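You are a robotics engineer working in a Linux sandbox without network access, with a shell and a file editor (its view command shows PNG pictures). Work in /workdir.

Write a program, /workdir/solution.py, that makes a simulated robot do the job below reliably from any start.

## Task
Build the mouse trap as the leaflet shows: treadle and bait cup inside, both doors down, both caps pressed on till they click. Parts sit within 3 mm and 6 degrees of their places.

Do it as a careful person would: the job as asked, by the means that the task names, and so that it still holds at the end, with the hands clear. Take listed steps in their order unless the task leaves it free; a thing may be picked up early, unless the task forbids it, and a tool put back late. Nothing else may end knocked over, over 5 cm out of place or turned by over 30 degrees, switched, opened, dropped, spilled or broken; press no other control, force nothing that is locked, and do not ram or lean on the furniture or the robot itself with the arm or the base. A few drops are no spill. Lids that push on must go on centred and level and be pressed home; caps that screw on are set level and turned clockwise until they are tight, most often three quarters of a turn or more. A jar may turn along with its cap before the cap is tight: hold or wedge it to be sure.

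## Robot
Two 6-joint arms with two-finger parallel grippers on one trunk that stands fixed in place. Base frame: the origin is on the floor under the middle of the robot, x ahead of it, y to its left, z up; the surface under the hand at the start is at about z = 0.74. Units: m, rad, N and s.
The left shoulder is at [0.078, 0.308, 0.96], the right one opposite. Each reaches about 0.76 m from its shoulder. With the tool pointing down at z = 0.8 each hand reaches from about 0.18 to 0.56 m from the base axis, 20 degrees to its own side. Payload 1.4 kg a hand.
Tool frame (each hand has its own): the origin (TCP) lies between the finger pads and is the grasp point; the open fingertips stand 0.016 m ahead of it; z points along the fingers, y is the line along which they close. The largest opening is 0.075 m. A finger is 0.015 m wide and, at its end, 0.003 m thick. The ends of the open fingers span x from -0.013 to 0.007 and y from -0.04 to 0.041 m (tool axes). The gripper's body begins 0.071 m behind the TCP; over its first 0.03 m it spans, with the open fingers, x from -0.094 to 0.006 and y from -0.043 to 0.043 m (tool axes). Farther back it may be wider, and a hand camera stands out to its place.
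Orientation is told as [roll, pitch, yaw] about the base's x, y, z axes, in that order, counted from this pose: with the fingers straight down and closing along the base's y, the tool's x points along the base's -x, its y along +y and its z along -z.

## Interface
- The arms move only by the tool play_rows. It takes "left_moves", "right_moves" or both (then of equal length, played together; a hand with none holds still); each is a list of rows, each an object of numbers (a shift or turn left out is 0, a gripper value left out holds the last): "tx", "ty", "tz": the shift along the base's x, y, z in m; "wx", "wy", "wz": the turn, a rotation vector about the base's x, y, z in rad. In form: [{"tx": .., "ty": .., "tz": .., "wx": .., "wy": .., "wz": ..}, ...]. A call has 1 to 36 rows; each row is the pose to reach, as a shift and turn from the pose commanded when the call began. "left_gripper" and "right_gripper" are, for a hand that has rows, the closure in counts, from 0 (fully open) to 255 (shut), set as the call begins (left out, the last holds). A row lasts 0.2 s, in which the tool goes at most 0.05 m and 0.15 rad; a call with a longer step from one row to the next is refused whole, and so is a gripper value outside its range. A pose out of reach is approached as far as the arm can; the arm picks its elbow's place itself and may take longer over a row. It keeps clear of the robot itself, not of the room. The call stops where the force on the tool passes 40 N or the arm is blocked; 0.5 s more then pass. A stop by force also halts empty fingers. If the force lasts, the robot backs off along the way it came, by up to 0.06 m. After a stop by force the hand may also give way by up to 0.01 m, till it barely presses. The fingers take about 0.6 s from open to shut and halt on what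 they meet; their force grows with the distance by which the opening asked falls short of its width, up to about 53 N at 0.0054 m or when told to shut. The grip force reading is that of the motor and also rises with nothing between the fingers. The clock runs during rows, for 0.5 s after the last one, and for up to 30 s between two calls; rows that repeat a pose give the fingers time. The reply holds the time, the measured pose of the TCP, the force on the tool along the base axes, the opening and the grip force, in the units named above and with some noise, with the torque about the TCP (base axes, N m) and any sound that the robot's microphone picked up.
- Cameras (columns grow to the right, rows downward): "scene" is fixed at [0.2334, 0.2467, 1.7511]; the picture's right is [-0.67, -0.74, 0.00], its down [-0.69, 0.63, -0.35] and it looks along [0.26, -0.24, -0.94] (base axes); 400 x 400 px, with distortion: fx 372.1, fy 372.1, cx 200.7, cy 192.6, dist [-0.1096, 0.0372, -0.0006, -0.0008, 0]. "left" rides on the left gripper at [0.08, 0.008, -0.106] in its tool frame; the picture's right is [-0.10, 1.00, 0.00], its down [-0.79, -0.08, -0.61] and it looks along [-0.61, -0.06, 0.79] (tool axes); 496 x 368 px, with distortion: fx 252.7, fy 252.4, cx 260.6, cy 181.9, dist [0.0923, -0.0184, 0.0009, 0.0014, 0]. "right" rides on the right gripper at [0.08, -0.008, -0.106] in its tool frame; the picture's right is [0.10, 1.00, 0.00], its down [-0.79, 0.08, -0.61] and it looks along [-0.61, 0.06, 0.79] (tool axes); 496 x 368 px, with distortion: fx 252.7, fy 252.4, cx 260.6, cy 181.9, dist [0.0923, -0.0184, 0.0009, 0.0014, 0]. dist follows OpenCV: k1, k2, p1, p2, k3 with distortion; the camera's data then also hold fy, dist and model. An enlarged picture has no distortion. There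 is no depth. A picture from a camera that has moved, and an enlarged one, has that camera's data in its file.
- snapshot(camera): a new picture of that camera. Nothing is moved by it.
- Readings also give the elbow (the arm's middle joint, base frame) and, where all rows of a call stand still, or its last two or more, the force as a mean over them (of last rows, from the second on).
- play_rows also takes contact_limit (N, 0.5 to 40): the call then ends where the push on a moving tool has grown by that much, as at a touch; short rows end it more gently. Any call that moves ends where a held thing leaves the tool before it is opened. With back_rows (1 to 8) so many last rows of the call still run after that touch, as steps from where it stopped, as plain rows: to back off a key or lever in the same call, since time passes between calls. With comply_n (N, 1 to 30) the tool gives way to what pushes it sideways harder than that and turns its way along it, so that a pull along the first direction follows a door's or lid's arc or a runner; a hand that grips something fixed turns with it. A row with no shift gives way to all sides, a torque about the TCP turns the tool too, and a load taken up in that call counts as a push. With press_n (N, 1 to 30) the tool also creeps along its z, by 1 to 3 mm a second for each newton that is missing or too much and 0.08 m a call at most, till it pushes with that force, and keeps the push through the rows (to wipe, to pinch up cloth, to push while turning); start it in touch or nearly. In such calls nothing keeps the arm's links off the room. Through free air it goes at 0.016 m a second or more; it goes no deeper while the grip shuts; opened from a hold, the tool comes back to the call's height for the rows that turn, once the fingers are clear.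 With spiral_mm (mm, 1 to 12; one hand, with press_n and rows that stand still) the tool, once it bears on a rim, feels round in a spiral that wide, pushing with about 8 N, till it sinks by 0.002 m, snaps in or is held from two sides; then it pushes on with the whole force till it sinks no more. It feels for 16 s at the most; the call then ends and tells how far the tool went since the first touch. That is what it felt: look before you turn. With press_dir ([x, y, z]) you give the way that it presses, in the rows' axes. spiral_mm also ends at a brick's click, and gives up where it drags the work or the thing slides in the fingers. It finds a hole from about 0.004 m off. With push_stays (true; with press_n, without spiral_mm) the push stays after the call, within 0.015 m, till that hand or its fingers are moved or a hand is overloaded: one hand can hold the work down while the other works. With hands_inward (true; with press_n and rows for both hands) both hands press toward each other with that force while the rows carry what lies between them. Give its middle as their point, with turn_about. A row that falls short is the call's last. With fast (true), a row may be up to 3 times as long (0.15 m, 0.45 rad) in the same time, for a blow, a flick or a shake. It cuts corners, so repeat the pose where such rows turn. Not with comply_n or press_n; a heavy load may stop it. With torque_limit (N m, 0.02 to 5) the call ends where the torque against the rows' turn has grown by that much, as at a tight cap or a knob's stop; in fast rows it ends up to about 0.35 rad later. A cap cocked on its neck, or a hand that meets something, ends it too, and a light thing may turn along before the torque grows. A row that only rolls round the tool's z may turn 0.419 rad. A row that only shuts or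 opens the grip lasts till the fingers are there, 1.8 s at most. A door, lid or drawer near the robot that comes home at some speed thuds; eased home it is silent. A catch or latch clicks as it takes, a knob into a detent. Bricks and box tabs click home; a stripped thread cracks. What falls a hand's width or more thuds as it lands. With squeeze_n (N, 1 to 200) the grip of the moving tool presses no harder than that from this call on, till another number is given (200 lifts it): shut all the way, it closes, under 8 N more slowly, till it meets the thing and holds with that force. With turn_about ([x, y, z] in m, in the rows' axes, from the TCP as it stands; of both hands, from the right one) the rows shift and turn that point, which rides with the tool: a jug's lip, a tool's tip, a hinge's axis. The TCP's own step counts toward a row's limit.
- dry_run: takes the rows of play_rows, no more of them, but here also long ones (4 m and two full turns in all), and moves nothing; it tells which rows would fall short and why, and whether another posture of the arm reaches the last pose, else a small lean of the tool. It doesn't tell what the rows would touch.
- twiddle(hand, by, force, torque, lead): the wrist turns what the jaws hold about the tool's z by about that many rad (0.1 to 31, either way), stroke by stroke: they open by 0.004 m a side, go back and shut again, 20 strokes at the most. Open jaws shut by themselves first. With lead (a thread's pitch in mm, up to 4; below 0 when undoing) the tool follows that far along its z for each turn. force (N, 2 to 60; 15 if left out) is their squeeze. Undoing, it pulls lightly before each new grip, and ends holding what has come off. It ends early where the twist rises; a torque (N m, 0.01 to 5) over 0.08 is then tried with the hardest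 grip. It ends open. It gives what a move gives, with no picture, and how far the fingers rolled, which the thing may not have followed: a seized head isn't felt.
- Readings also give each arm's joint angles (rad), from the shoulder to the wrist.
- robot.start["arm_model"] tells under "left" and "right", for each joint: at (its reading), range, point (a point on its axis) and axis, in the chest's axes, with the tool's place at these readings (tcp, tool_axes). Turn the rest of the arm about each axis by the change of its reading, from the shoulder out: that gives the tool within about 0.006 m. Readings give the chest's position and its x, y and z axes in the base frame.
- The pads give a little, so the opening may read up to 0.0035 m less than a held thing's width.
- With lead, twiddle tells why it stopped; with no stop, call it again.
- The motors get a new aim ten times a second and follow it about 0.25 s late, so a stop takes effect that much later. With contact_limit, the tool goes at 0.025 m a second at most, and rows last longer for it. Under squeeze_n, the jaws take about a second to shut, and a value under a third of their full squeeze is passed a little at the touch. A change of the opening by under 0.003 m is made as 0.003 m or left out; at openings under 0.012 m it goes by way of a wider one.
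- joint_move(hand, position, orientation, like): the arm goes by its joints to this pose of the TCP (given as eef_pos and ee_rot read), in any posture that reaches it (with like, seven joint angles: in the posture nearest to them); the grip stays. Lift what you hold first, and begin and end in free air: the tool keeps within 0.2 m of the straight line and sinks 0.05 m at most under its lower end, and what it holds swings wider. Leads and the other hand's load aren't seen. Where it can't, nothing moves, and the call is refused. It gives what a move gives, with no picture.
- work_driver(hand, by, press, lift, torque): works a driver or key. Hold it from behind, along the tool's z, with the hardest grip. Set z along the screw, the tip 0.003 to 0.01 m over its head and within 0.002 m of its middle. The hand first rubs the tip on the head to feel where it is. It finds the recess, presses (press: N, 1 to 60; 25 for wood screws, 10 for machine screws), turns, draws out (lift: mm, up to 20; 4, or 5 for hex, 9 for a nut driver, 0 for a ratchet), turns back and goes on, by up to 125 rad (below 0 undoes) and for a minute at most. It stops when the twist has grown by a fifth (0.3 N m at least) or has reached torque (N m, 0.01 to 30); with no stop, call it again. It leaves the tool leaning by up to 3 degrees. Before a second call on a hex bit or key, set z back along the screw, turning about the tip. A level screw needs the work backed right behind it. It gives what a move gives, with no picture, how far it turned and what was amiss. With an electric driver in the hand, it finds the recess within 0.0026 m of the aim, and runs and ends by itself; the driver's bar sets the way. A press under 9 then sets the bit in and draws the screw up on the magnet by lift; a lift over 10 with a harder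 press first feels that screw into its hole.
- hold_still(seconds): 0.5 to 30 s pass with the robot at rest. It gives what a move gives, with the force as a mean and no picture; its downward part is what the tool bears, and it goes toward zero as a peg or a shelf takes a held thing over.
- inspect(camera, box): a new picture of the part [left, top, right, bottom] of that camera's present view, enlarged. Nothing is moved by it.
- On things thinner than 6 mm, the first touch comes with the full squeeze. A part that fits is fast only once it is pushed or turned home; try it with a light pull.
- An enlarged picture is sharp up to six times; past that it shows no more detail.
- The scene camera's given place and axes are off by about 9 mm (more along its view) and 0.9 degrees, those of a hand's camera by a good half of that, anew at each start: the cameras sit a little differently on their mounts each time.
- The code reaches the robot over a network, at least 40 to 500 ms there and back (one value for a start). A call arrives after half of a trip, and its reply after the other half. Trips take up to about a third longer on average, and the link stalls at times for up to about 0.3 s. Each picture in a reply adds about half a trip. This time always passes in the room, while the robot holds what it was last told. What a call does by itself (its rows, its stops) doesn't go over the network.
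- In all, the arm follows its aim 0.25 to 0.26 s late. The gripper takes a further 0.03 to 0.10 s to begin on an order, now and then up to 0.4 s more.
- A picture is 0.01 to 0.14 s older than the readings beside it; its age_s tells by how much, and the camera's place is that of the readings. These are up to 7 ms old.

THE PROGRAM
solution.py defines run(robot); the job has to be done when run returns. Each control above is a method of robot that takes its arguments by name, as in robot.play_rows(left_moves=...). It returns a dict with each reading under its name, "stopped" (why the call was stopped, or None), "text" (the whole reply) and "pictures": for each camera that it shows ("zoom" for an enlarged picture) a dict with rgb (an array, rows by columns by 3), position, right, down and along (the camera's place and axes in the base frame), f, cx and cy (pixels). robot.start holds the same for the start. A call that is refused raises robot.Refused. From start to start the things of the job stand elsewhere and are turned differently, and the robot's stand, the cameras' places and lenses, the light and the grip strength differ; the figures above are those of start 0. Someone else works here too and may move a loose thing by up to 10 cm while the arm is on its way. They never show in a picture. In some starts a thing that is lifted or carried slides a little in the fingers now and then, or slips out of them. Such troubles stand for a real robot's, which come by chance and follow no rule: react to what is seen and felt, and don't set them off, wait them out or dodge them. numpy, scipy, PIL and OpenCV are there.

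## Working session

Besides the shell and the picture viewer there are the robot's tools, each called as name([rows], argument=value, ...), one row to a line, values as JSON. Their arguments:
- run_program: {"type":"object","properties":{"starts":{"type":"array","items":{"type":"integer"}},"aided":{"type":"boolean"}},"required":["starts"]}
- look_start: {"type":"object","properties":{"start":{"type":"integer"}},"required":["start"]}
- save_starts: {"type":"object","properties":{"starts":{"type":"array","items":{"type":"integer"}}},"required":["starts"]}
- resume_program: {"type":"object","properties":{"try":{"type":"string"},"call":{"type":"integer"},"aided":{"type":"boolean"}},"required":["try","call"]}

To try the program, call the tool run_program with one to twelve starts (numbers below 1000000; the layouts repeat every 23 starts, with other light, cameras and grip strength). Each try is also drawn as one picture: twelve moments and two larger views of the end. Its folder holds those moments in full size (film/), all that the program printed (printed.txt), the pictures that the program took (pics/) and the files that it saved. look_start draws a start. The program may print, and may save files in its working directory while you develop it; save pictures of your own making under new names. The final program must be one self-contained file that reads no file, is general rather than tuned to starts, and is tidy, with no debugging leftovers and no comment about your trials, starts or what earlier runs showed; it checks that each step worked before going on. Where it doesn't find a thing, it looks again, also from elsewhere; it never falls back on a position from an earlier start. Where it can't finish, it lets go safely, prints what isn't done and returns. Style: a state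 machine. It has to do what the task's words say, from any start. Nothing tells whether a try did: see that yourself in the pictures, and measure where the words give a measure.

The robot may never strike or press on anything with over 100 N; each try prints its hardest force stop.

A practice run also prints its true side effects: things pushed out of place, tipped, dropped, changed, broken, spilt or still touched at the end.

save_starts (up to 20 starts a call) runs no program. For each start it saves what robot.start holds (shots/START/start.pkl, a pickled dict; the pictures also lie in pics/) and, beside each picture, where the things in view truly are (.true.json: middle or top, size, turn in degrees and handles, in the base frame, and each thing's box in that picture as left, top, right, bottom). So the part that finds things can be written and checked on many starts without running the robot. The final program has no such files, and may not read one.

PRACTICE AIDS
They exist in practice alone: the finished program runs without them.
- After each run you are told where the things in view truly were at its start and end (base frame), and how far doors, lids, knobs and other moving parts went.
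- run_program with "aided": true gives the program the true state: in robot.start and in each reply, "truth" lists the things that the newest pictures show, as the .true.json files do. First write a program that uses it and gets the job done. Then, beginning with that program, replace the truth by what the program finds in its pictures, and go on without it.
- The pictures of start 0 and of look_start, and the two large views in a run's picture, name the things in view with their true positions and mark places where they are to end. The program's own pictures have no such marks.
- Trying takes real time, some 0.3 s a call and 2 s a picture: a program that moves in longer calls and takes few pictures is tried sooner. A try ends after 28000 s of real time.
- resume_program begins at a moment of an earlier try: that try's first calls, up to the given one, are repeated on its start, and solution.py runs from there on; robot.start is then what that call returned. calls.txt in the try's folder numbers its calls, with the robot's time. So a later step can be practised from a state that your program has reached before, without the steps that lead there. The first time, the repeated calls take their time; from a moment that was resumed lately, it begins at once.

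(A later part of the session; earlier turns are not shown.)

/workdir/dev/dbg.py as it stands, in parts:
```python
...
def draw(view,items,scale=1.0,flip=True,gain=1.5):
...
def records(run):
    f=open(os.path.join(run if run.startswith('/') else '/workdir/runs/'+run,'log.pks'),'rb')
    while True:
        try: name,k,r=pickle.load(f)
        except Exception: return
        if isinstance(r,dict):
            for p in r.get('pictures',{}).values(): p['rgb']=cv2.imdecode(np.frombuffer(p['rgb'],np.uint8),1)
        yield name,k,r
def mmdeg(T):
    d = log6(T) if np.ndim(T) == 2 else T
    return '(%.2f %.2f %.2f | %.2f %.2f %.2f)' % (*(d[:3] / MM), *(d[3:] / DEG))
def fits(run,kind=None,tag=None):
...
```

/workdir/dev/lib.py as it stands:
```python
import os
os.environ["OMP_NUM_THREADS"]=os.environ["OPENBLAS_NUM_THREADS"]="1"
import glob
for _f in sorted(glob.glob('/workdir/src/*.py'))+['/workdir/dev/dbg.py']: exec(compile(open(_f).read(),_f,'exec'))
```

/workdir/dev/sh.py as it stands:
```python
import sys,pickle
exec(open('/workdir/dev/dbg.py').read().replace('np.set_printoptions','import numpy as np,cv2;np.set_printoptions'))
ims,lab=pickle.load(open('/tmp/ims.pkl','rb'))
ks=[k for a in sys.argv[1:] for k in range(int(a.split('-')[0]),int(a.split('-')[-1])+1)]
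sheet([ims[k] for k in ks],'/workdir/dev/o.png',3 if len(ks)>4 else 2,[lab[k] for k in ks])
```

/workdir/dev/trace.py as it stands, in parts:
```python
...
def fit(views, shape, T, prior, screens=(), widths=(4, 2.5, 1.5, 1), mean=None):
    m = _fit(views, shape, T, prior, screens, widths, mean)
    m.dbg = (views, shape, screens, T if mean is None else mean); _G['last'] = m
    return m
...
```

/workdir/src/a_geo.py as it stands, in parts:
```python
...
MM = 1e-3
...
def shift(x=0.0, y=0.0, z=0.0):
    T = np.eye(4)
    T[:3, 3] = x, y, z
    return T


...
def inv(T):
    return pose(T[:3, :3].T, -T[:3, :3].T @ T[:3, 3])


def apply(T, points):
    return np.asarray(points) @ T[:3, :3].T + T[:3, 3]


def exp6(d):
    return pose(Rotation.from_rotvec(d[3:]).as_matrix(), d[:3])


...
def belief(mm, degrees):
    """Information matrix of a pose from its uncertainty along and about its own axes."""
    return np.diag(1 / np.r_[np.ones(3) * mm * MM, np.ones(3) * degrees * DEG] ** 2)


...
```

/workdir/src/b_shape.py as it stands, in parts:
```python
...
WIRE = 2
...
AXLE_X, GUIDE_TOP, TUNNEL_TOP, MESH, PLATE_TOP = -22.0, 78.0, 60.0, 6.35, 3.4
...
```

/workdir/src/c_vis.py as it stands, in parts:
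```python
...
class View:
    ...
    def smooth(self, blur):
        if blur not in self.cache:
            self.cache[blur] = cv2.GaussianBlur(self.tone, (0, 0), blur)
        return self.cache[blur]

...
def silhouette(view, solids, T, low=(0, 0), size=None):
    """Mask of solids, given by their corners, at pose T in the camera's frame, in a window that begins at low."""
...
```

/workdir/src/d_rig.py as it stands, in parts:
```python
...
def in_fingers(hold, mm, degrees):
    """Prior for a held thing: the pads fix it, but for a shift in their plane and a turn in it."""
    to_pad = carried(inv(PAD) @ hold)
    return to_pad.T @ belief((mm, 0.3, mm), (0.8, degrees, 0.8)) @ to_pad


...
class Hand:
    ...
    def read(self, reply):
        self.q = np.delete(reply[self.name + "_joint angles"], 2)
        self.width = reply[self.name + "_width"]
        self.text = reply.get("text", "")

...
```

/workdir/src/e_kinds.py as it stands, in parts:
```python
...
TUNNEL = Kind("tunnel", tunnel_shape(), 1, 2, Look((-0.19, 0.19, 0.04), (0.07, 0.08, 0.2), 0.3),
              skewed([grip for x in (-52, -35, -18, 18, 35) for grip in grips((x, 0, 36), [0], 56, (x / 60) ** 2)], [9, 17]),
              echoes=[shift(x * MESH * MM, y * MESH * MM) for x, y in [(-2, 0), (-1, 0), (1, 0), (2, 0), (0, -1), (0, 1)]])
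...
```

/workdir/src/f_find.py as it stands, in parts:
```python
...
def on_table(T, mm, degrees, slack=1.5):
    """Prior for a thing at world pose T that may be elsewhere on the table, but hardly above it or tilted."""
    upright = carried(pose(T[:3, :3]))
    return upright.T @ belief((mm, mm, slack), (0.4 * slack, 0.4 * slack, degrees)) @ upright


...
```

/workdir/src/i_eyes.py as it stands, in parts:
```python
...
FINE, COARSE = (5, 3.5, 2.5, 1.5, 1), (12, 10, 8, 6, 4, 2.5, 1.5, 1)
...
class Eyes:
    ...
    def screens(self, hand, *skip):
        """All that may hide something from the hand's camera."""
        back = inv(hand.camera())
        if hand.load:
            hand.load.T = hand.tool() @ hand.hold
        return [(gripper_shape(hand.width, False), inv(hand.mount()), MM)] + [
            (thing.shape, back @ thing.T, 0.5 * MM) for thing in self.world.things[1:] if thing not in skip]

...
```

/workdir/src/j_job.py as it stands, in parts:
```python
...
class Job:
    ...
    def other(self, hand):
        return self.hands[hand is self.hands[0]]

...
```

View /workdir/dev/o.png

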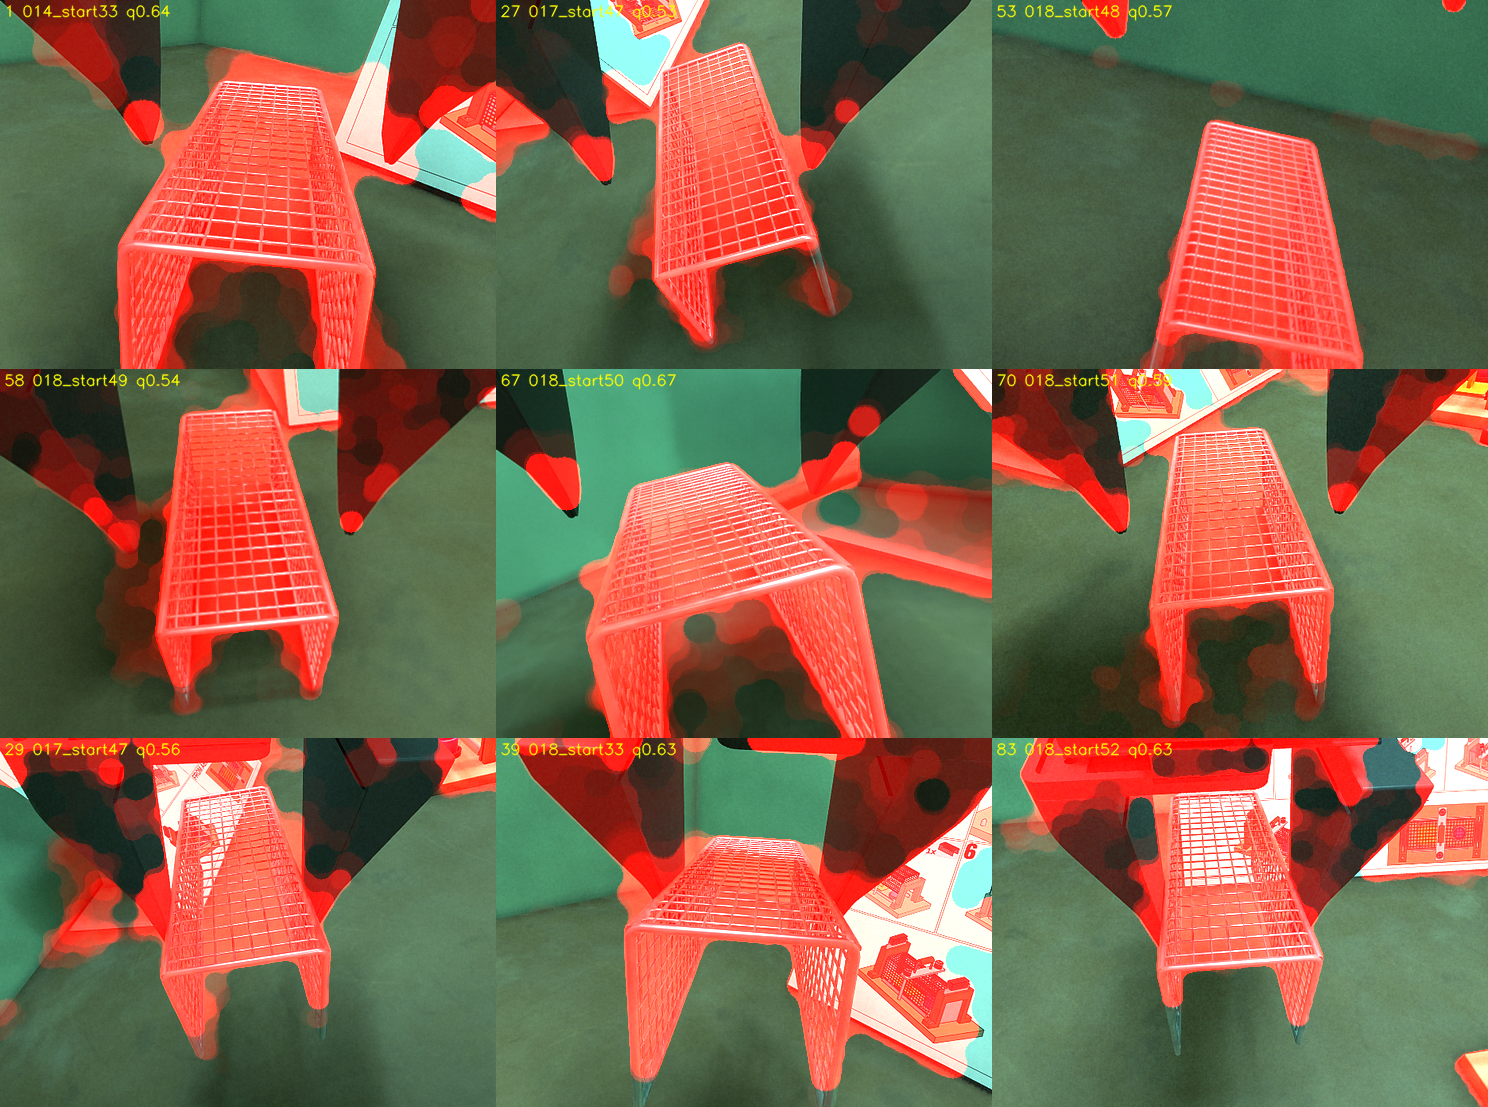

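```bash
cd /workdir; cat > dev/t9.py <<'E'
exec(open('/workdir/dev/lib.py').read())
D=fits('','tunnel',sys.argv[1])
class Weave:
    """Where a picture shows a fine mesh, as the edges in it close up at the size of a cell."""

    def __init__(self, view, shape, T, screens):
        depth = max(np.percentile(apply(T, shape.hull)[:, 2], 15), 0.08)
        self.view, self.shape, self.cell = view, shape, MESH * MM * view.f / depth
        slope = np.sqrt(sum((cv2.Sobel(view.smooth(0.8), -1, 1 - k, k) / 8) ** 2 for k in (0, 1)).sum(2))
        grain, disc = np.percentile(slope, 25), cv2.getStructuringElement(cv2.MORPH_ELLIPSE, (int(1.1 * self.cell) | 1,) * 2)
        edges = np.clip((slope - 4 * grain) / (0.1 + grain), 0, 1)
        self.odds = 3 * cv2.morphologyEx(edges, cv2.MORPH_CLOSE, disc) - 2
        self.odds[silhouette(view, screens[0][0].corners, screens[0][1]) > 0] = 1

    def score(self, T):
        return self.odds[silhouette(self.view, self.shape.corners, T) > 0].sum() / self.cell ** 2

    def cover(self, T, prior):
        spread, u = np.linalg.cholesky(np.linalg.inv(prior)), np.zeros(6)
        worth = lambda u: self.score(T @ exp6(spread @ u)) - 0.05 * u @ u
        for step in (1, 1, 1, 1, 0.5, 0.5, 0.25):
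            for axis in np.eye(6):
                u = max((u + k * step * axis for k in (0, -1, 1)), key=worth)
        return T @ exp6(spread @ u)
ims=[];lab=[];sh=TUNNEL.shape
for n,d in enumerate(D):
    t0=time.time();v=d['view'];sc=d['screens'];T0=d['mean']
    prior=on_table(d['camera']@T0,4,4) if d['tag']=='loose' else in_fingers(d['mount']@T0,3,3)
    w=Weave(v,sh,T0,sc);T1=w.cover(T0,prior)
    ms=[fit([v],sh,T1@shift(x*MESH*MM),prior,sc,FINE[1:],T1) for x in (0,-0.5,0.5,-1,1)]
    S=[w.score(m.T)-w.score(T1) for m in ms]
    k=int(np.argmax([m.quality+0.02*s for m,s in zip(ms,S)]));m=ms[k]
    print(n,d['run'][-11:-8]+d['run'][-2:],d['k'],'old q%.2f s%.1f'%(d['q'],w.score(d['T'])-w.score(T1)),'cov',mmdeg(inv(T0)@T1),'fit',mmdeg(inv(T1)@m.T),' '.join('%s%.2f/%.1f/%.0f'%('*'*(j==k),m.quality,s,(inv(T1)@m.T)[0,3]/MM) for j,(m,s) in enumerate(zip(ms,S)) if j in(0,3,4,k)))
    ims.append(cv2.resize(draw(v,[(sh,m.T,sc)],gain=1.1),(496,369)));lab.append('%d %s q%.2f'%(n,d['run'][-11:],m.quality))
print(time.time()-t0)
pickle.dump((ims,lab),open('/tmp/ims.pkl','wb'))
E
python dev/t9.py loose | sed -E 's/([0-9]\.[0-9])[0-9]([ )])/\1\2/g'
```

```text
0 01433 123 old q0.6 s-0.4 cov (4.0 0.0 -0.7 | 0.3 -0.4 -0.0) fit (0.7 -0.4 -0.1 | -0.3 0.5 -0.2) *0.91/0.0/1 0.81/-1.0/-5 0.63/-0.2/3
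1 01433 124 old q0.6 s-0.4 cov (4.0 -0.0 -0.7 | 0.1 0.1 -0.0) fit (-1.5 0.1 -0.1 | -0.3 0.3 0.1) 0.64/-1.9/-1 *0.76/-0.6/-2 0.57/-2.6/-1 0.60/-4.9/5
2 01433 125 old q0.6 s0.5 cov (0.0 0.0 0.0 | 0.6 0.0 0.0) fit (-0.3 -0.4 -1.1 | -0.7 0.4 0.0) *0.77/0.1/-0 0.52/-4.4/-3 0.61/-4.0/6
3 01433 126 old q0.6 s-0.4 cov (0.0 0.0 0.0 | -0.4 0.0 0.0) fit (-0.6 0.3 -1.0 | 0.3 0.4 -0.0) 0.65/-1.4/1 *0.74/-0.3/-1 0.53/-4.7/-2 0.59/-4.6/6
4 01747 105 old q0.6 s-36.6 cov (-1.0 -7.0 1.1 | -0.7 -0.1 0.2) fit (0.9 0.6 -1.1 | 0.6 0.1 -0.2) 0.79/0.9/1 *0.80/0.9/1 0.51/-13.8/-4 0.59/-7.6/4
5 01747 106 old q0.5 s-28.3 cov (-0.0 6.0 0.0 | -1.0 -0.0 0.4) fit (-0.0 0.2 -0.0 | 0.8 0.0 -0.5) *0.74/1.1/-0 0.53/-10.8/-3 0.52/-4.9/3
6 01747 107 old q0.5 s-5.7 cov (6.0 -0.0 0.0 | -0.0 0.3 -0.0) fit (0.2 -0.0 -0.0 | -0.0 -0.2 0.0) *0.71/0.1/0 0.51/-5.9/-3 0.51/-5.2/3
7 01833 82 old q0.8 s-2.1 cov (10.0 -0.0 0.7 | -0.1 -0.6 0.0) fit (2.7 -0.1 -0.8 | 0.0 0.5 -0.0) *0.91/0.0/3 0.82/-0.9/-3 0.65/-0.2/5
8 01833 83 old q0.5 s-9.6 cov (6.0 -0.0 0.4 | 0.3 0.3 -0.1) fit (0.2 0.0 -0.4 | -0.2 -0.2 0.1) 0.64/-1.4/1 *0.73/-0.1/0 0.53/-4.1/-1 0.57/-4.1/7
9 01833 84 old q0.5 s-5.3 cov (-4.0 0.0 -1.5 | 0.0 0.0 0.0) fit (-2.3 -0.0 1.5 | -0.0 0.0 0.0) 0.74/-1.0/-2 *0.75/-1.0/-2 0.53/-3.6/-2 0.57/-5.3/4
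10 01847 108 old q0.6 s-24.9 cov (-8.0 -0.0 -3.7 | -1.2 -1.9 -0.9) fit (-4.1 -0.1 3.5 | 1.0 1.7 0.9) 0.78/0.2/-2 *0.80/2.0/-4 0.53/-4.2/-4 0.53/-9.6/4
11 01847 109 old q0.5 s-27.9 cov (0.0 6.0 0.0 | -1.0 0.1 0.4) fit (-0.0 0.2 -0.0 | 0.9 -0.0 -0.4) *0.74/1.1/-0 0.53/-9.9/-3 0.53/-5.1/2
12 01847 110 old q0.5 s-24.8 cov (0.0 6.0 0.3 | -1.0 -0.0 0.5) fit (-0.0 0.2 -0.4 | 0.9 0.0 -0.6) 0.70/1.3/-0 *0.71/1.4/-0 0.50/-5.7/-4 0.53/-4.6/3
13 01848 99 old q0.5 s-13.6 cov (-11.9 -0.0 -2.2 | -0.4 -1.9 0.6) fit (-0.8 -0.7 1.8 | -0.1 -1.2 -0.1) 0.56/-1.4/-1 *0.67/-0.6/-1 0.50/-6.8/-9 0.58/-4.9/3
14 01848 100 old q0.5 s-2.5 cov (7.0 0.0 0.0 | -0.6 -1.6 0.2) fit (1.7 -0.1 0.0 | 0.4 0.0 -0.0) 0.80/-1.0/2 *0.80/-1.0/2 0.59/-1.4/-3 0.58/-2.3/2
15 01848 101 old q0.6 s-7.4 cov (-7.0 0.0 -1.4 | 0.0 -0.4 -0.1) fit (-2.4 -0.0 1.2 | 0.0 -0.3 0.2) *0.64/-0.7/-2 0.57/-4.8/-6 0.49/-4.8/7
16 01848 102 old q0.6 s-8.7 cov (-9.0 0.0 -0.7 | 0.0 -0.4 -0.1) fit (-3.5 -0.0 0.7 | 0.0 0.4 0.1) 0.72/-1.0/-4 *0.73/-0.9/-4 0.61/-2.5/-3 0.61/-4.0/5
17 01849 92 old q0.5 s-28.5 cov (-12.0 -0.0 -0.4 | -0.0 -0.3 -0.1) fit (-0.2 0.2 -0.0 | 0.2 0.1 0.1) *0.74/-0.2/-0 0.51/-16.6/-7 0.45/-10.7/4
18 01849 93 old q0.5 s-16.5 cov (-12.0 -0.0 -0.4 | -0.1 0.0 0.0) fit (-0.6 0.1 0.3 | 0.2 -0.0 -0.0) *0.70/-0.5/-1 0.44/-8.6/1 0.50/-8.5/4
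19 01849 94 old q0.5 s-16.6 cov (-12.0 -0.0 -0.4 | 0.0 0.0 0.0) fit (-0.6 0.0 0.3 | 0.0 -0.0 0.0) 0.69/-0.6/-1 *0.69/-0.5/-1 0.44/-10.1/-2 0.50/-8.4/4
20 01850 90 old q0.8 s-0.0 cov (0.0 0.0 0.0 | 0.3 -0.1 -0.1) fit (0.0 0.2 -0.0 | -0.0 0.0 0.1) *0.88/-0.0/0 0.82/-1.0/-6 0.60/-2.4/4
21 01850 91 old q0.6 s-18.9 cov (-19.9 -0.0 0.6 | -0.0 -0.9 -0.1) fit (-0.2 -0.2 0.1 | -0.0 -0.0 -0.3) 0.63/-1.0/-1 *0.67/-0.1/-0 0.53/-3.8/-2 0.67/-7.4/7
22 01850 92 old q0.2 s-15.2 cov (14.0 4.0 4.2 | -0.6 0.6 11.5) fit (-1.3 0.2 -3.0 | -0.7 2.6 0.3) *0.20/0.0/-1 0.18/-1.9/-9 0.16/-1.2/2
23 01851 93 old q0.6 s-19.9 cov (-8.0 -1.0 -3.4 | -0.4 -0.9 -0.1) fit (-3.5 1.1 2.6 | 0.6 0.6 0.1) 0.78/1.4/-3 *0.80/1.8/-4 0.54/-12.8/-6 0.50/-6.6/2
24 01851 94 old q0.5 s-12.4 cov (-8.0 -0.0 -1.2 | -0.1 -1.2 -0.0) fit (-4.5 0.0 1.2 | 0.1 1.1 0.0) 0.66/0.8/-3 *0.70/0.8/-5 0.56/-2.8/-5 0.53/-6.0/2
25 01851 95 old q0.5 s-2.8 cov (8.0 0.0 -0.6 | 0.0 -0.3 -0.0) fit (-1.5 0.1 0.4 | 0.1 0.3 0.0) *0.68/-0.8/-2 0.55/-2.6/-2 0.51/-5.5/5
26 01852 100 old q0.5 s-25.3 cov (-8.0 -0.0 -4.1 | 0.1 -1.8 -0.3) fit (-1.7 0.2 1.4 | 0.1 0.7 0.1) 0.75/1.1/-2 *0.74/1.2/-2 0.51/-13.5/-5 0.49/-8.2/2
27 01852 101 old q0.2 s-97.2 cov (13.0 -21.0 7.5 | 2.2 0.4 0.1) fit (-3.5 0.1 -0.3 | 0.1 -0.4 0.9) 0.30/-2.4/2 *0.28/0.8/-4 0.32/-1.8/-3 0.27/-4.2/4
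28 01852 102 old q0.5 s-24.6 cov (-8.0 0.0 -4.0 | 1.8 -1.2 0.0) fit (-0.8 -0.0 0.7 | -1.0 0.5 0.0) *0.73/-1.3/-1 0.55/-14.7/-5 0.52/-10.1/3
29 01852 103 old q0.5 s-24.4 cov (-8.0 -0.0 -4.5 | -0.0 -1.6 -0.2) fit (-2.2 0.3 2.3 | 0.3 0.7 0.1) 0.75/1.5/-2 *0.76/1.5/-2 0.52/-12.8/-5 0.50/-6.6/0
30 01852 104 old q0.6 s-13.2 cov (-12.0 -0.0 0.7 | -0.1 -0.6 -0.0) fit (-0.6 0.0 -0.7 | 0.1 0.5 0.0) *0.77/-0.8/-1 0.54/-11.4/-2 0.55/-6.4/8
31 01853 97 old q0.5 s-21.1 cov (-8.0 -0.0 -2.9 | -0.0 -1.2 0.0) fit (-3.8 0.0 2.5 | 0.0 0.9 -0.0) 0.80/2.4/-4 *0.81/2.4/-4 0.61/0.9/-4 0.46/-9.4/5
32 01853 98 old q0.5 s-14.4 cov (-9.0 0.0 -1.1 | 0.1 -1.0 -0.0) fit (-3.3 0.0 1.1 | -0.1 0.9 0.0) 0.67/2.1/-3 *0.68/2.1/-3 0.53/-1.7/-4 0.45/-5.5/3
33 01853 99 old q0.5 s-1.9 cov (4.0 -0.0 1.1 | -0.3 0.7 0.1) fit (2.0 -0.0 -1.0 | 0.2 -0.6 -0.1) 0.67/0.5/2 *0.67/0.5/2 0.52/-2.0/2 0.61/-5.9/8
34 01853 100 old q0.5 s-12.5 cov (-8.0 -0.0 -1.5 | 0.0 -1.2 -0.1) fit (-3.9 -0.0 1.4 | -0.0 0.9 0.1) *0.69/2.7/-4 0.53/-0.5/-5 0.49/-4.6/1
0.29580187797546387
```

```bash
cd /workdir; python - <<'E'
import re
s=open('dev/t9.py').read()
s=s.replace("cv2.resize(draw(v,[(sh,m.T,sc)],gain=1.1),(496,369))","draw(v,[(sh,m.T,sc)],scale=1.7,gain=1.1)")
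open('dev/t9.py','w').write(s)
E
python dev/t9.py loose >/dev/null; python dev/sh.py 13 18 21 33
```

```text
(no output)
```

View /workdir/dev/o.png

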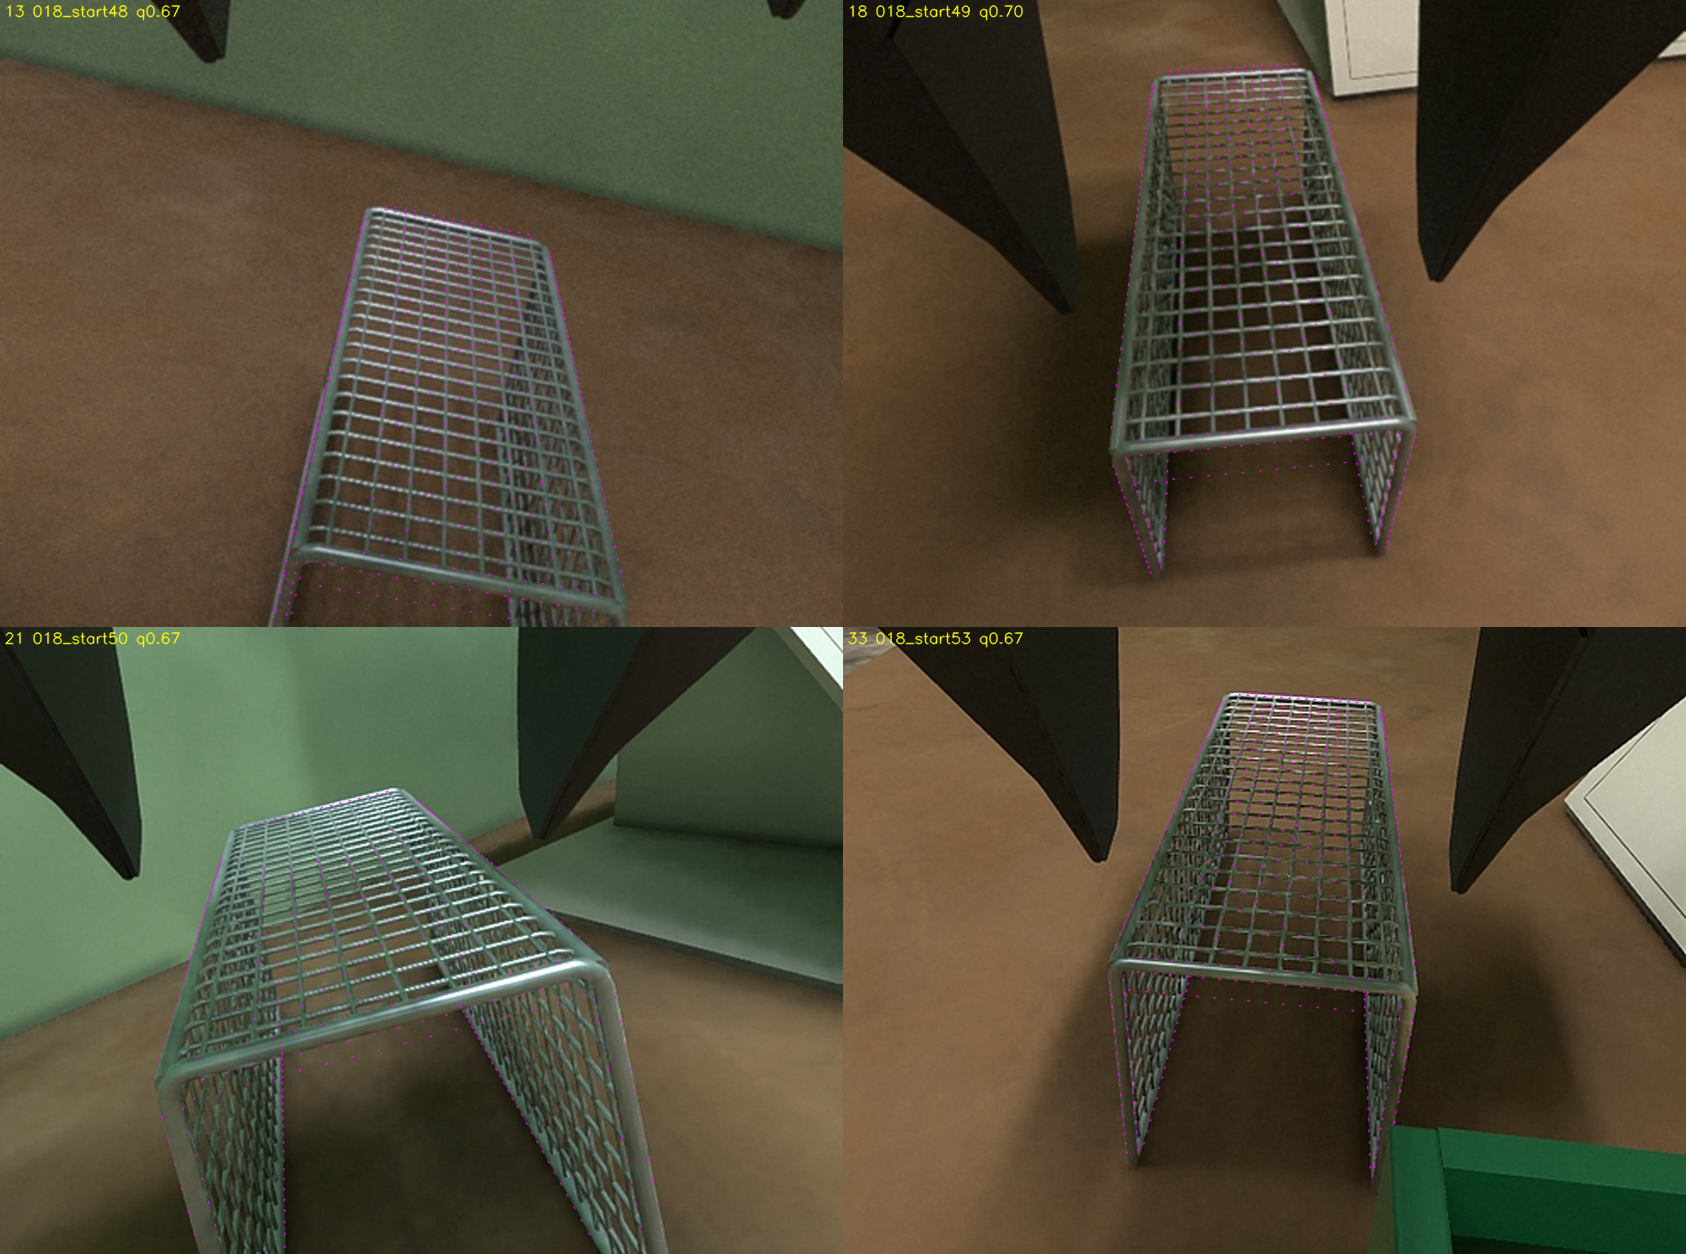

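```bash
cd /workdir; python dev/t9.py held | sed -E 's/([0-9]\.[0-9])[0-9]([ )])/\1\2/g' | awk 'NR%3==1' | cut -c1-170
```

```text
0 01433 127 old q0.5 s-1.4 cov (-1.9 0.5 1.2 | 0.1 0.0 0.7) fit (-0.1 0.1 -0.5 | 0.3 0.6 -0.2) *0.66/-0.5/-0 0.66/-0.9/-0 0.61/-6.4/7
3 01433 132 old q0.5 s-2.4 cov (-0.9 0.9 -0.9 | 0.6 -1.6 0.7) fit (-0.4 -0.4 0.2 | -0.2 0.5 -0.4) 0.66/-0.6/-0 *0.66/-0.6/-0 0.49/-10.2/-7 0.63/-6.0/5
6 01433 138 old q0.5 s-1.7 cov (0.0 0.5 -1.5 | 0.4 -1.9 0.3) fit (-1.3 -0.0 0.8 | -0.0 0.9 -0.0) *0.63/-0.4/-1 0.49/-2.1/-0 0.67/-6.1/5
9 01433 144 old q0.5 s-13.7 cov (13.4 0.3 8.4 | 0.7 -0.4 -0.9) fit (-2.5 -0.0 -1.5 | -0.1 0.6 -0.4) 0.56/-0.9/0 *0.62/-0.9/-3 0.55/-1.3/-4 0.55/-0.2/-0
12 01433 150 old q0.5 s-3.5 cov (-2.8 0.9 -2.0 | 0.5 -1.1 1.1) fit (1.7 -0.8 0.6 | -0.6 1.5 -0.4) 0.50/0.2/1 *0.59/-1.7/2 0.44/-8.9/-6 0.55/-5.7/7
15 01433 156 old q0.5 s-0.8 cov (-3.8 0.5 -0.6 | 0.2 1.3 0.5) fit (-0.1 -0.3 0.1 | -0.2 0.8 -0.5) 0.69/-0.7/-0 *0.75/-0.6/-0 0.55/-7.7/-7 0.61/-6.1/6
18 01433 162 old q0.5 s-0.7 cov (-3.8 0.3 -0.6 | 0.3 1.8 0.1) fit (-0.2 -0.2 0.0 | -0.2 0.4 -0.1) 0.68/-0.7/-0 *0.69/-0.5/-0 0.57/-7.7/-7 0.59/-6.5/6
21 01433 168 old q0.6 s-27.7 cov (-19.2 0.7 9.2 | 0.4 16.0 0.2) fit (-3.4 -0.3 -1.1 | -0.1 0.7 -0.6) 0.41/-1.4/3 *0.39/-0.4/-3 0.36/-0.5/-4 0.34/-2.1/1
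24 01747 111 old q0.6 s-24.2 cov (6.0 -2.2 19.7 | -1.3 -18.6 -1.0) fit (-3.3 0.0 1.3 | -0.3 -3.4 0.0) 0.33/-3.3/-1 *0.27/6.3/-3 0.43/-10.8/1
27 01747 117 old q0.7 s-24.6 cov (5.0 -1.2 19.4 | -1.0 -18.1 -0.3) fit (-0.0 0.1 -0.8 | -0.1 -4.3 -0.1) 0.33/0.7/1 *0.31/5.2/-0 0.43/-11.0/2
30 01833 87 old q0.6 s-3.5 cov (0.0 1.1 -3.1 | 1.0 -4.5 1.6) fit (4.8 -0.8 -1.2 | -0.6 1.0 -0.0) 0.45/-0.3/1 0.37/-2.9/-4 *0.54/-3.6/5
33 01833 92 old q0.6 s-2.4 cov (0.0 0.5 -1.5 | 0.5 -1.9 0.8) fit (-0.1 -0.7 0.9 | -0.4 1.3 -0.7) 0.63/-0.4/0 *0.73/-1.4/-0 0.52/-9.5/-6 0.63/-5.9/6
36 01833 98 old q0.6 s-1.7 cov (-0.9 1.1 -5.6 | 0.9 -0.7 1.1) fit (0.4 0.1 -0.0 | 0.3 -0.3 -0.3) *0.49/-0.3/0 0.40/-8.7/-6 0.52/-6.5/6
39 01833 104 old q0.7 s-28.3 cov (-17.2 -0.1 10.4 | -0.7 12.4 0.6) fit (-4.3 0.4 -1.0 | 0.7 -0.2 0.4) 0.38/-0.8/1 *0.52/-3.7/-4 0.36/-3.3/6
42 01849 98 old q0.6 s-24.8 cov (3.8 1.3 18.5 | 0.4 -18.1 1.5) fit (2.3 0.2 -1.1 | -0.3 -4.5 0.5) 0.25/0.5/3 *0.28/1.0/2 0.27/-0.9/-2 0.30/-6.4/5
45 01849 104 old q0.6 s-24.7 cov (17.4 -0.2 22.5 | -0.4 -20.5 0.0) fit (3.4 0.1 1.2 | 0.2 -3.1 -0.0) *0.42/1.3/3 0.40/-11.9/-3 0.40/-0.6/6
48 01851 99 old q0.6 s-2.8 cov (0.0 1.0 -2.5 | 0.6 -3.9 0.7) fit (0.6 -1.1 1.5 | -0.5 2.7 -0.7) 0.48/0.5/2 0.37/1.3/-1 *0.55/-1.5/1
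51 01851 105 old q0.6 s-15.4 cov (-5.8 -0.4 8.2 | -0.8 5.0 0.3) fit (-0.3 -0.1 -6.7 | -0.1 1.6 0.2) 0.49/-1.2/2 0.51/-7.6/-5 *0.62/-6.8/-0
54 01852 108 old q0.6 s-34.9 cov (0.0 0.2 17.4 | -0.9 -7.3 0.3) fit (-0.9 0.6 3.5 | 0.2 -5.3 0.9) 0.35/-3.4/-1 *0.29/1.8/-1 0.40/-11.5/4
57 01852 114 old q0.7 s-24.9 cov (12.4 -0.4 21.2 | -0.9 -15.1 0.9) fit (2.1 -0.3 -1.2 | -0.4 -1.3 -0.3) *0.44/-1.3/2 0.46/-17.4/-12 0.43/-1.1/7
60 01853 104 old q0.7 s-10.6 cov (-3.9 1.5 -2.0 | 0.0 -6.7 3.4) fit (2.0 -2.2 -0.9 | -0.2 3.0 -2.5) 0.41/-1.9/3 0.36/-0.7/2 *0.47/-3.6/2
63 01853 110 old q0.6 s-14.6 cov (-2.9 1.1 5.7 | 0.7 3.6 0.5) fit (-0.1 -0.4 -3.7 | 0.1 1.5 -0.7) 0.53/-4.0/5 0.63/-9.4/4 *0.56/-4.3/-0
```

```bash
cd /workdir; python - <<'E'
s=open('dev/t9.py').read()
s=s.replace("""        self.odds[silhouette(view, screens[0][0].corners, screens[0][1]) > 0] = 1
""","""        self.odds[cv2.dilate(sum(silhouette(view, other.corners, at) for other, at, _ in screens), disc) > 0] = 0
""").replace("0.05 * u @ u","0.2 * u @ u")
s=s.replace("""    print(n,d['run']""","""    def rods(m):
        w=sh.weight.copy();sh.weight=np.where((sh.limb==WIRE)&(w>0),0,w);q=fit([v],sh,m.T,belief(1e-3,1e-3),sc,(1,)).quality;sh.weight=w;return q
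    print(n,d['run']""").replace("'%s%.2f/%.1f/%.0f'%('*'*(j==k),m.quality,s,","'%s%d/r%d/%.1f/%.0f'%('*'*(j==k),100*m.quality,100*rods(m),s,")
open('dev/t9.py','w').write(s)
E
python dev/t9.py held | sed -E 's/([0-9]\.[0-9])[0-9]([ )])/\1\2/g' | awk 'NR%3==1' | sed 's/ fit ([^)]*)//' | cut -c1-170; python dev/t9.py loose | sed -E 's/([0-9]\.[0-9])[0-9]([ )])/\1\2/g' | awk 'NR%2==1' | sed 's/ cov ([^)]*)//' | cut -c1-170
```

```text
0 01433 127 old q0.5 s-0.7 cov (-0.9 0.3 0.6 | 0.1 0.3 0.0) 61/r66/-1.7/1 *67/r68/-0.8/-1 66/r68/-0.8/-1 60/r62/-4.7/6
3 01433 132 old q0.5 s-0.5 cov (-0.9 0.1 -0.1 | 0.1 -0.6 0.2) *73/r75/-0.1/-1 66/r68/-0.2/-0 66/r68/-1.9/5
6 01433 138 old q0.5 s-0.2 cov (0.0 0.1 0.0 | 0.1 -0.5 -0.3) *72/r73/0.0/-2 62/r65/-0.0/-1 64/r66/-1.7/4
9 01433 144 old q0.5 s0.0 cov (0.0 0.0 0.0 | 0.0 0.0 0.0) 68/r78/0.0/-1 *70/r78/0.0/-1 70/r79/0.0/-1 67/r65/0.0/6
12 01433 150 old q0.5 s-1.8 cov (-1.9 0.1 -0.3 | 0.1 0.9 -0.2) *73/r73/0.0/-1 53/r55/-3.6/-3 63/r66/-2.1/5
15 01433 156 old q0.5 s-0.0 cov (-3.8 0.1 -0.6 | 0.1 1.8 0.2) 68/r70/0.0/-0 *71/r73/-0.0/-0 52/r54/-4.9/-6 60/r62/-1.5/7
18 01433 162 old q0.5 s-0.1 cov (-3.8 0.3 -0.6 | 0.3 1.8 0.1) 68/r70/-0.2/-0 *69/r71/-0.1/-0 56/r56/-9.0/-7 59/r62/-2.7/6
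21 01433 168 old q0.6 s0.0 cov (0.0 0.0 0.0 | 0.0 0.0 0.0) *76/r75/0.0/-2 51/r55/0.0/-3 64/r65/0.0/5
24 01747 111 old q0.6 s-0.1 cov (2.0 -0.0 0.6 | 0.0 -1.0 0.0) *68/r69/0.0/-1 55/r61/-0.2/-2 50/r45/-0.5/3
27 01747 117 old q0.7 s-0.1 cov (1.0 -0.0 0.3 | 0.0 -0.5 0.0) 66/r70/0.0/-0 *70/r74/-0.1/-1 61/r71/-0.1/-1 49/r47/-0.4/3
30 01833 87 old q0.6 s-0.3 cov (0.0 -0.1 0.0 | -0.2 -0.5 0.1) 67/r70/-0.3/-0 *69/r71/-0.1/-0 62/r66/-0.2/-0 59/r61/-3.4/6
33 01833 92 old q0.6 s-0.0 cov (0.0 0.0 0.0 | -0.1 0.0 0.1) 64/r66/-0.1/-1 *70/r73/0.2/-0 61/r62/-1.7/6
36 01833 98 old q0.6 s-0.0 cov (0.0 0.1 -2.3 | 0.1 1.5 -0.0) 64/r68/0.2/-0 *69/r71/-2.1/4 65/r70/-0.2/-3 66/r68/-2.2/4
39 01833 104 old q0.7 s0.0 cov (0.0 0.0 0.0 | 0.0 0.0 0.0) 71/r75/0.0/-1 *81/r82/0.0/-8 73/r74/0.0/5
42 01849 98 old q0.6 s-0.4 cov (1.9 0.2 2.2 | 0.1 -1.4 0.4) 59/r68/-0.3/-1 *66/r70/-0.4/-2 51/r61/-0.5/-2 48/r56/-1.9/7
45 01849 104 old q0.6 s0.0 cov (0.0 0.0 0.0 | 0.0 0.0 0.0) 66/r63/0.0/-2 *69/r66/0.0/-7 67/r69/0.0/5
48 01851 99 old q0.6 s-0.2 cov (0.9 0.2 0.2 | 0.1 0.0 0.2) 59/r73/-0.1/-0 *67/r74/-0.2/-0 57/r64/-1.1/5
51 01851 105 old q0.6 s0.0 cov (0.0 0.0 0.0 | 0.0 0.0 0.0) 63/r75/0.0/-3 64/r73/0.0/-7 *65/r73/0.0/2
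54 01852 108 old q0.6 s0.1 cov (-0.9 0.0 2.1 | -0.0 0.7 0.1) 39/r41/0.3/-5 41/r39/-1.3/-5 *51/r52/-1.1/6
57 01852 114 old q0.7 s0.0 cov (0.0 0.0 0.0 | 0.0 0.0 0.0) 65/r68/0.0/-4 *78/r63/0.0/-7 67/r63/0.0/2
60 01853 104 old q0.7 s-1.3 cov (2.9 0.2 3.3 | 0.1 -3.7 0.1) 69/r78/-1.3/-3 *73/r80/-1.3/-3 48/r54/-1.3/-3 58/r65/-1.5/6
63 01853 110 old q0.6 s0.0 cov (0.0 0.0 0.0 | 0.0 0.0 0.0) 60/r74/0.0/1 64/r70/0.0/-4 *70/r70/0.0/2
0 01433 123 old q0.6 s-0.1 fit (2.6 -0.4 -0.5 | -0.3 0.4 -0.2) 90/r88/0.3/3 *90/r89/0.3/3 80/r62/-0.7/-3 66/r86/0.0/5
2 01433 125 old q0.6 s0.3 fit (-0.4 -0.4 -0.4 | -0.7 0.1 0.0) 75/r80/-0.0/-0 *76/r81/-0.1/-0 53/r64/-4.7/-3 59/r59/-4.1/6
4 01747 105 old q0.6 s-36.7 fit (0.0 -0.3 0.6 | -0.1 -0.2 0.0) *79/r74/0.8/0 46/r47/-6.2/-5 57/r55/-8.5/3
6 01747 107 old q0.5 s-4.8 fit (1.2 -0.0 -1.1 | -0.1 -0.3 0.1) *71/r69/1.0/1 49/r57/-4.8/-2 48/r44/-4.6/3
8 01833 83 old q0.5 s-9.7 fit (0.2 0.0 0.2 | 0.0 -0.5 0.0) *73/r78/-0.2/0 52/r63/-4.2/-1 56/r58/-4.2/7
10 01847 108 old q0.6 s-25.9 fit (-2.4 -0.0 1.7 | 0.6 1.1 -0.0) *79/r76/1.1/-2 52/r41/-15.8/-6 55/r53/-10.2/5
12 01847 110 old q0.5 s-22.8 fit (-0.1 3.1 -0.3 | 0.9 -0.1 2.2) 71/r71/3.7/-0 *72/r71/3.6/-0 54/r61/-0.4/-0 49/r50/-2.5/2
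14 01848 100 old q0.5 s-1.6 fit (4.3 0.0 0.2 | 0.4 -0.9 0.9) 76/r77/-0.2/4 *77/r77/-0.1/4 56/r63/-1.7/-5 56/r60/-1.5/4
16 01848 102 old q0.6 s-8.5 fit (-4.6 -0.0 1.1 | 0.1 0.4 0.1) 61/r65/-0.2/0 *72/r74/-0.7/-5 61/r65/-2.3/-4 62/r61/-3.7/4
18 01849 93 old q0.5 s-16.1 fit (-1.6 0.1 0.4 | -0.0 0.7 0.4) 68/r68/-0.1/-2 *70/r68/-0.1/-2 47/r46/-7.5/0 49/r46/-8.1/3
20 01850 90 old q0.8 s-0.0 fit (0.0 0.2 -0.0 | -0.0 0.0 0.1) *87/r83/-0.0/0 81/r63/-1.0/-6 60/r58/-2.4/4
22 01850 92 old q0.2 s-9.1 fit (-1.5 -0.5 -0.8 | -0.5 1.9 -0.1) 30/r28/-0.8/-2 *31/r30/-1.0/-2 22/r22/-5.4/-7 31/r30/-1.0/1
24 01851 94 old q0.5 s-13.7 fit (-2.6 0.0 0.8 | 0.0 0.4 0.0) 67/r72/-0.6/-3 *67/r72/-0.7/-3 57/r65/-4.4/-3 53/r52/-7.4/4
26 01852 100 old q0.5 s-25.9 fit (-1.0 0.2 0.9 | 0.4 0.2 0.0) 74/r74/0.6/-1 *74/r73/0.7/-1 50/r37/-13.7/-5 51/r49/-7.7/2
28 01852 102 old q0.5 s-26.4 fit (-0.4 -0.8 0.3 | -1.0 0.1 -0.1) 73/r68/-2.2/0 *74/r67/-1.4/-0 52/r59/-7.1/-3 55/r55/-9.4/-0
30 01852 104 old q0.6 s-15.2 fit (-2.5 -0.0 0.7 | 0.1 0.8 0.0) 75/r74/-0.2/-2 *76/r74/-0.3/-3 51/r47/-9.8/-4 55/r51/-8.6/7
32 01853 98 old q0.5 s-15.6 fit (-2.8 0.0 0.9 | 0.0 0.6 0.0) 65/r69/0.9/-3 *67/r69/0.9/-3 52/r60/-3.1/-3 47/r45/-6.7/3
34 01853 100 old q0.5 s-11.9 fit (-3.9 -0.0 1.4 | -0.0 0.9 0.1) *69/r70/2.3/-4 52/r62/-1.0/-5 49/r49/-4.4/1
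```

```bash
cd /workdir; for r in 018_start51 018_start52 018_start53 018_start49; do grep -E "MOVE|grip 0.0|held" runs/$r/notes.txt | awk '/MOVE/{if(l)print l;l=$4" "$8;n=0} /grip/{l=l" grip "$6} /held/{for(i=1;i<=NF;i++) if($i~/^w[0-9]/){ if($i!=p) l=l" "$i; p=$i}} END{print l}' | cut -c1-90; done | sort | uniq | head -50; grep -n -B3 -A3 "left the tool" runs/018_start49/notes.txt runs/017_start46/notes.txt | cut -c1-220
```

```text
board w6 grip 4.9 w4.9
board w6 grip 5.3 w5.3
cap w15 grip 13.6
cap w15 grip 13.6 w13.6
cap w15 grip 13.7
cap w15 grip 13.7 w13.7
cap w15 grip 13.9 w13.9
cup w24 grip 23.1 w23.1
cup w24 grip 23.1 w23.1 w22.8
cup w24 grip 23.2 w23.2
door w12 grip 11.0
door w12 grip 11.0 w11.0
door w39 grip 38.8
door w39 grip 38.8 w38.8
door w39 grip 38.9
door w39 grip 38.9 w38.9
guide w16 grip 15.0
guide w16 grip 15.0 w15.0
guide w16 grip 15.1 w15.0
guide w16 grip 15.1 w15.1
guide w16 grip 15.2
guide w16 grip 15.2 w14.8
guide w16 grip 15.2 w15.2
handle w13 grip 11.5 w11.5
handle w13 grip 11.7 w11.7
handle w13 grip 11.8 w11.8
treadle w22 grip 21.0 w21.0
treadle w4 grip 3.0 w3.0
treadle w4 grip 3.2 w3.2
tunnel w56
tunnel w56 grip 55.1 w55.1
tunnel w56 grip 55.3 w55.3
runs/018_start49/notes.txt-289-[376 545s] LIFT cpu 73
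runs/018_start49/notes.txt-290-[378 549s]  held #111 q0.73 n109 d(0.60 0.33 0.18 | 0.17 0.30 -0.34) sd(0.2 0.2 0.3|0.2 0.2 0.3) w38.9  truth[15.1 17.  -0.4] yaw3
runs/018_start49/notes.txt-291-[378 549s] CARRY cpu 73
runs/018_start49/notes.txt:292:[379 552s] STOP stopped in row 11 (right hand): the held thing left the tool; the commanded pose is now the measured one
runs/018_start49/notes.txt-293-[379 552s] EXTRA {'heard': 'thud'}
runs/018_start49/notes.txt-294-[379 552s] TROUBLE the arm was stopped
runs/018_start49/notes.txt-295-[379 552s] RECOVER cpu 73
--
runs/017_start46/notes.txt-121-[192 288s]  held #47 q0.77 n159 d(-0.51 0.04 0.15 | -0.06 -0.02 0.07) sd(0.2 0.1 0.2|0.2 0.3 0.2) w3.1  truth[ -2.4 -15.9  -0.1] yaw-2
runs/017_start46/notes.txt-122-[192 288s]  board #48 q0.77 n813 d(0.52 0.93 -0.13 | -0.18 -0.21 -0.10) sd(0.1 0.0 0.1|0.1 0.1 0.0) chi10  truth[ -3.8 -15.2  -0.2] yaw-2
runs/017_start46/notes.txt-123-[192 288s]   off (-0.27 0.28 14.16 | 0.18 -0.10 0.09) side 0.47 up 14.13 F [-0.8, 0.2, 0.1]
runs/017_start46/notes.txt:124:[193 291s] STOP stopped in row 6 (left hand): the held thing left the tool; the commanded pose is now the measured one
runs/017_start46/notes.txt-125-[193 291s] TROUBLE the arm was stopped
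runs/017_start46/notes.txt-126-[193 291s] RECOVER cpu 32
runs/017_start46/notes.txt-127-[193 291s] GIVE_UP cpu 32
```

```bash
cd /workdir; python - <<'E'
exec(open('/workdir/dev/lib.py').read())
for run in('018_start49','017_start46'):
    R=[(n,k,r) for n,k,r in records(run) if isinstance(r,dict) and (r.update(pictures={}) or 1)]
    i=[j for j,(n,k,r) in enumerate(R) if 'left the tool' in (r.get('stopped') or '')][0]
    for n,k,r in R[i-3:i+2]:
        h='left' if 'left_moves' in k or k.get('camera')=='left' else 'right'
        print(n,r.get('time'),r.get(h+'_eef_pos'),r.get(h+'_width'),r.get(h+'_finger_force'),r.get('heard'),len(k.get(h+'_moves',[])))
    print(R[i][2]['text'][:700]);print([k for k in R[i][2] if not k.startswith(('left','right'))])
    print([k for k in R[i-2][2]])
E
```

```text
play_rows 545.1 [0.5091, -0.2628, 0.8529] 0.0389 58.8 None 7
play_rows 549.2 [0.4432, -0.2777, 0.9553] 0.0389 59.3 None 17
inspect None None None None None 0
play_rows 552.4 [0.3544, -0.0575, 0.9721] 0.0 45.3 thud 11
time: 552.4
left_eef_pos: [0.2043, 0.4048, 1.0058]
left_ee_rot: [-0.047, -0.33, 0.707]
left_ft_force: [0.5, 0.4, 0.2]
left_wrist_torque: [0.02, -0.03, -0.04]
left_width: 0.0663
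left_finger_force: 0.1
left_joint angles: [-0.668, -0.492, 0.0, 2.086, 1.216, 1.536, 0.037]
left_elbow: [-0.0219, 0.235, 1.193]
right_eef_pos: [0.3544, -0.0575, 0.9721]
right_ee_rot: [0.051, -0.138, 1.552]
right_ft_force: [-0.4, -0.6, 0.4]
right_wrist_torque: [-0.03, 0.0, 0.02]
right_width: 0.0
right_finger_force: 45.3
right_joint angles: [0.716, 0.499, 0.0, 1.213, 1.375, 1.435, -0.836]
right_elbow: [0.1709, -0.2041, 1.1921]
right joints allow a turn about the tool's z of: [2.967, -1.222]
chest position: [-0.0001, -0.
['stopped', 'text', 'time', 'chest position', 'chest axes', 'heard', 'stopped in row 11 (right hand)', 'truth', 'pictures']
['stopped', 'text', 'time', 'left_eef_pos', 'left_ee_rot', 'left_ft_force', 'left_wrist_torque', 'left_width', 'left_finger_force', 'left_joint angles', 'left_elbow', 'right_eef_pos', 'right_ee_rot', 'right_ft_force', 'right_wrist_torque', 'right_width', 'right_finger_force', 'right_joint angles', 'right_elbow', "right joints allow a turn about the tool's z of", 'chest position', 'chest axes', 'truth', 'pictures']
play_rows 288.2 [0.4088, -0.0044, 0.7919] 0.0031 53.7 None 5
inspect None None None None None 0
inspect None None None None None 0
play_rows 291.1 [0.4069, -0.0074, 0.7986] 0.0 38.2 None 6
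time: 291.1
left_eef_pos: [0.4069, -0.0074, 0.7986]
left_ee_rot: [-0.042, -0.204, -1.558]
left_ft_force: [-0.9, 1.1, 1.4]
left_wrist_torque: [0.0, 0.03, 0.01]
left_width: 0.0
left_finger_force: 38.2
left_joint angles: [0.73, 0.904, 0.0, 1.225, 0.902, 1.393, -0.824]
left_elbow: [0.2299, 0.148, 1.123]
right_eef_pos: [0.2392, -0.2879, 1.0052]
right_ee_rot: [0.031, -0.342, 0.007]
right_ft_force: [0.7, 0.7, 0.2]
right_wrist_torque: [0.01, 0.01, 0.02]
right_width: 0.0431
right_finger_force: 0.1
right_joint angles: [0.042, -0.497, 0.0, 2.093, 1.204, 1.552, 0.033]
right_elbow: [-0.0459, -0.3042, 1.1919]
left joints allow a turn about the tool's z of: [1.222, -2.967]
chest position: [0.0, 0.0, 0.96]

['stopped', 'text', 'time', 'chest position', 'chest axes', 'stopped in row 6 (left hand)', 'truth', 'pictures']
['stopped', 'text', '1.04 times; it has an f, cx and cy of its own', 'truth', 'pictures']
```

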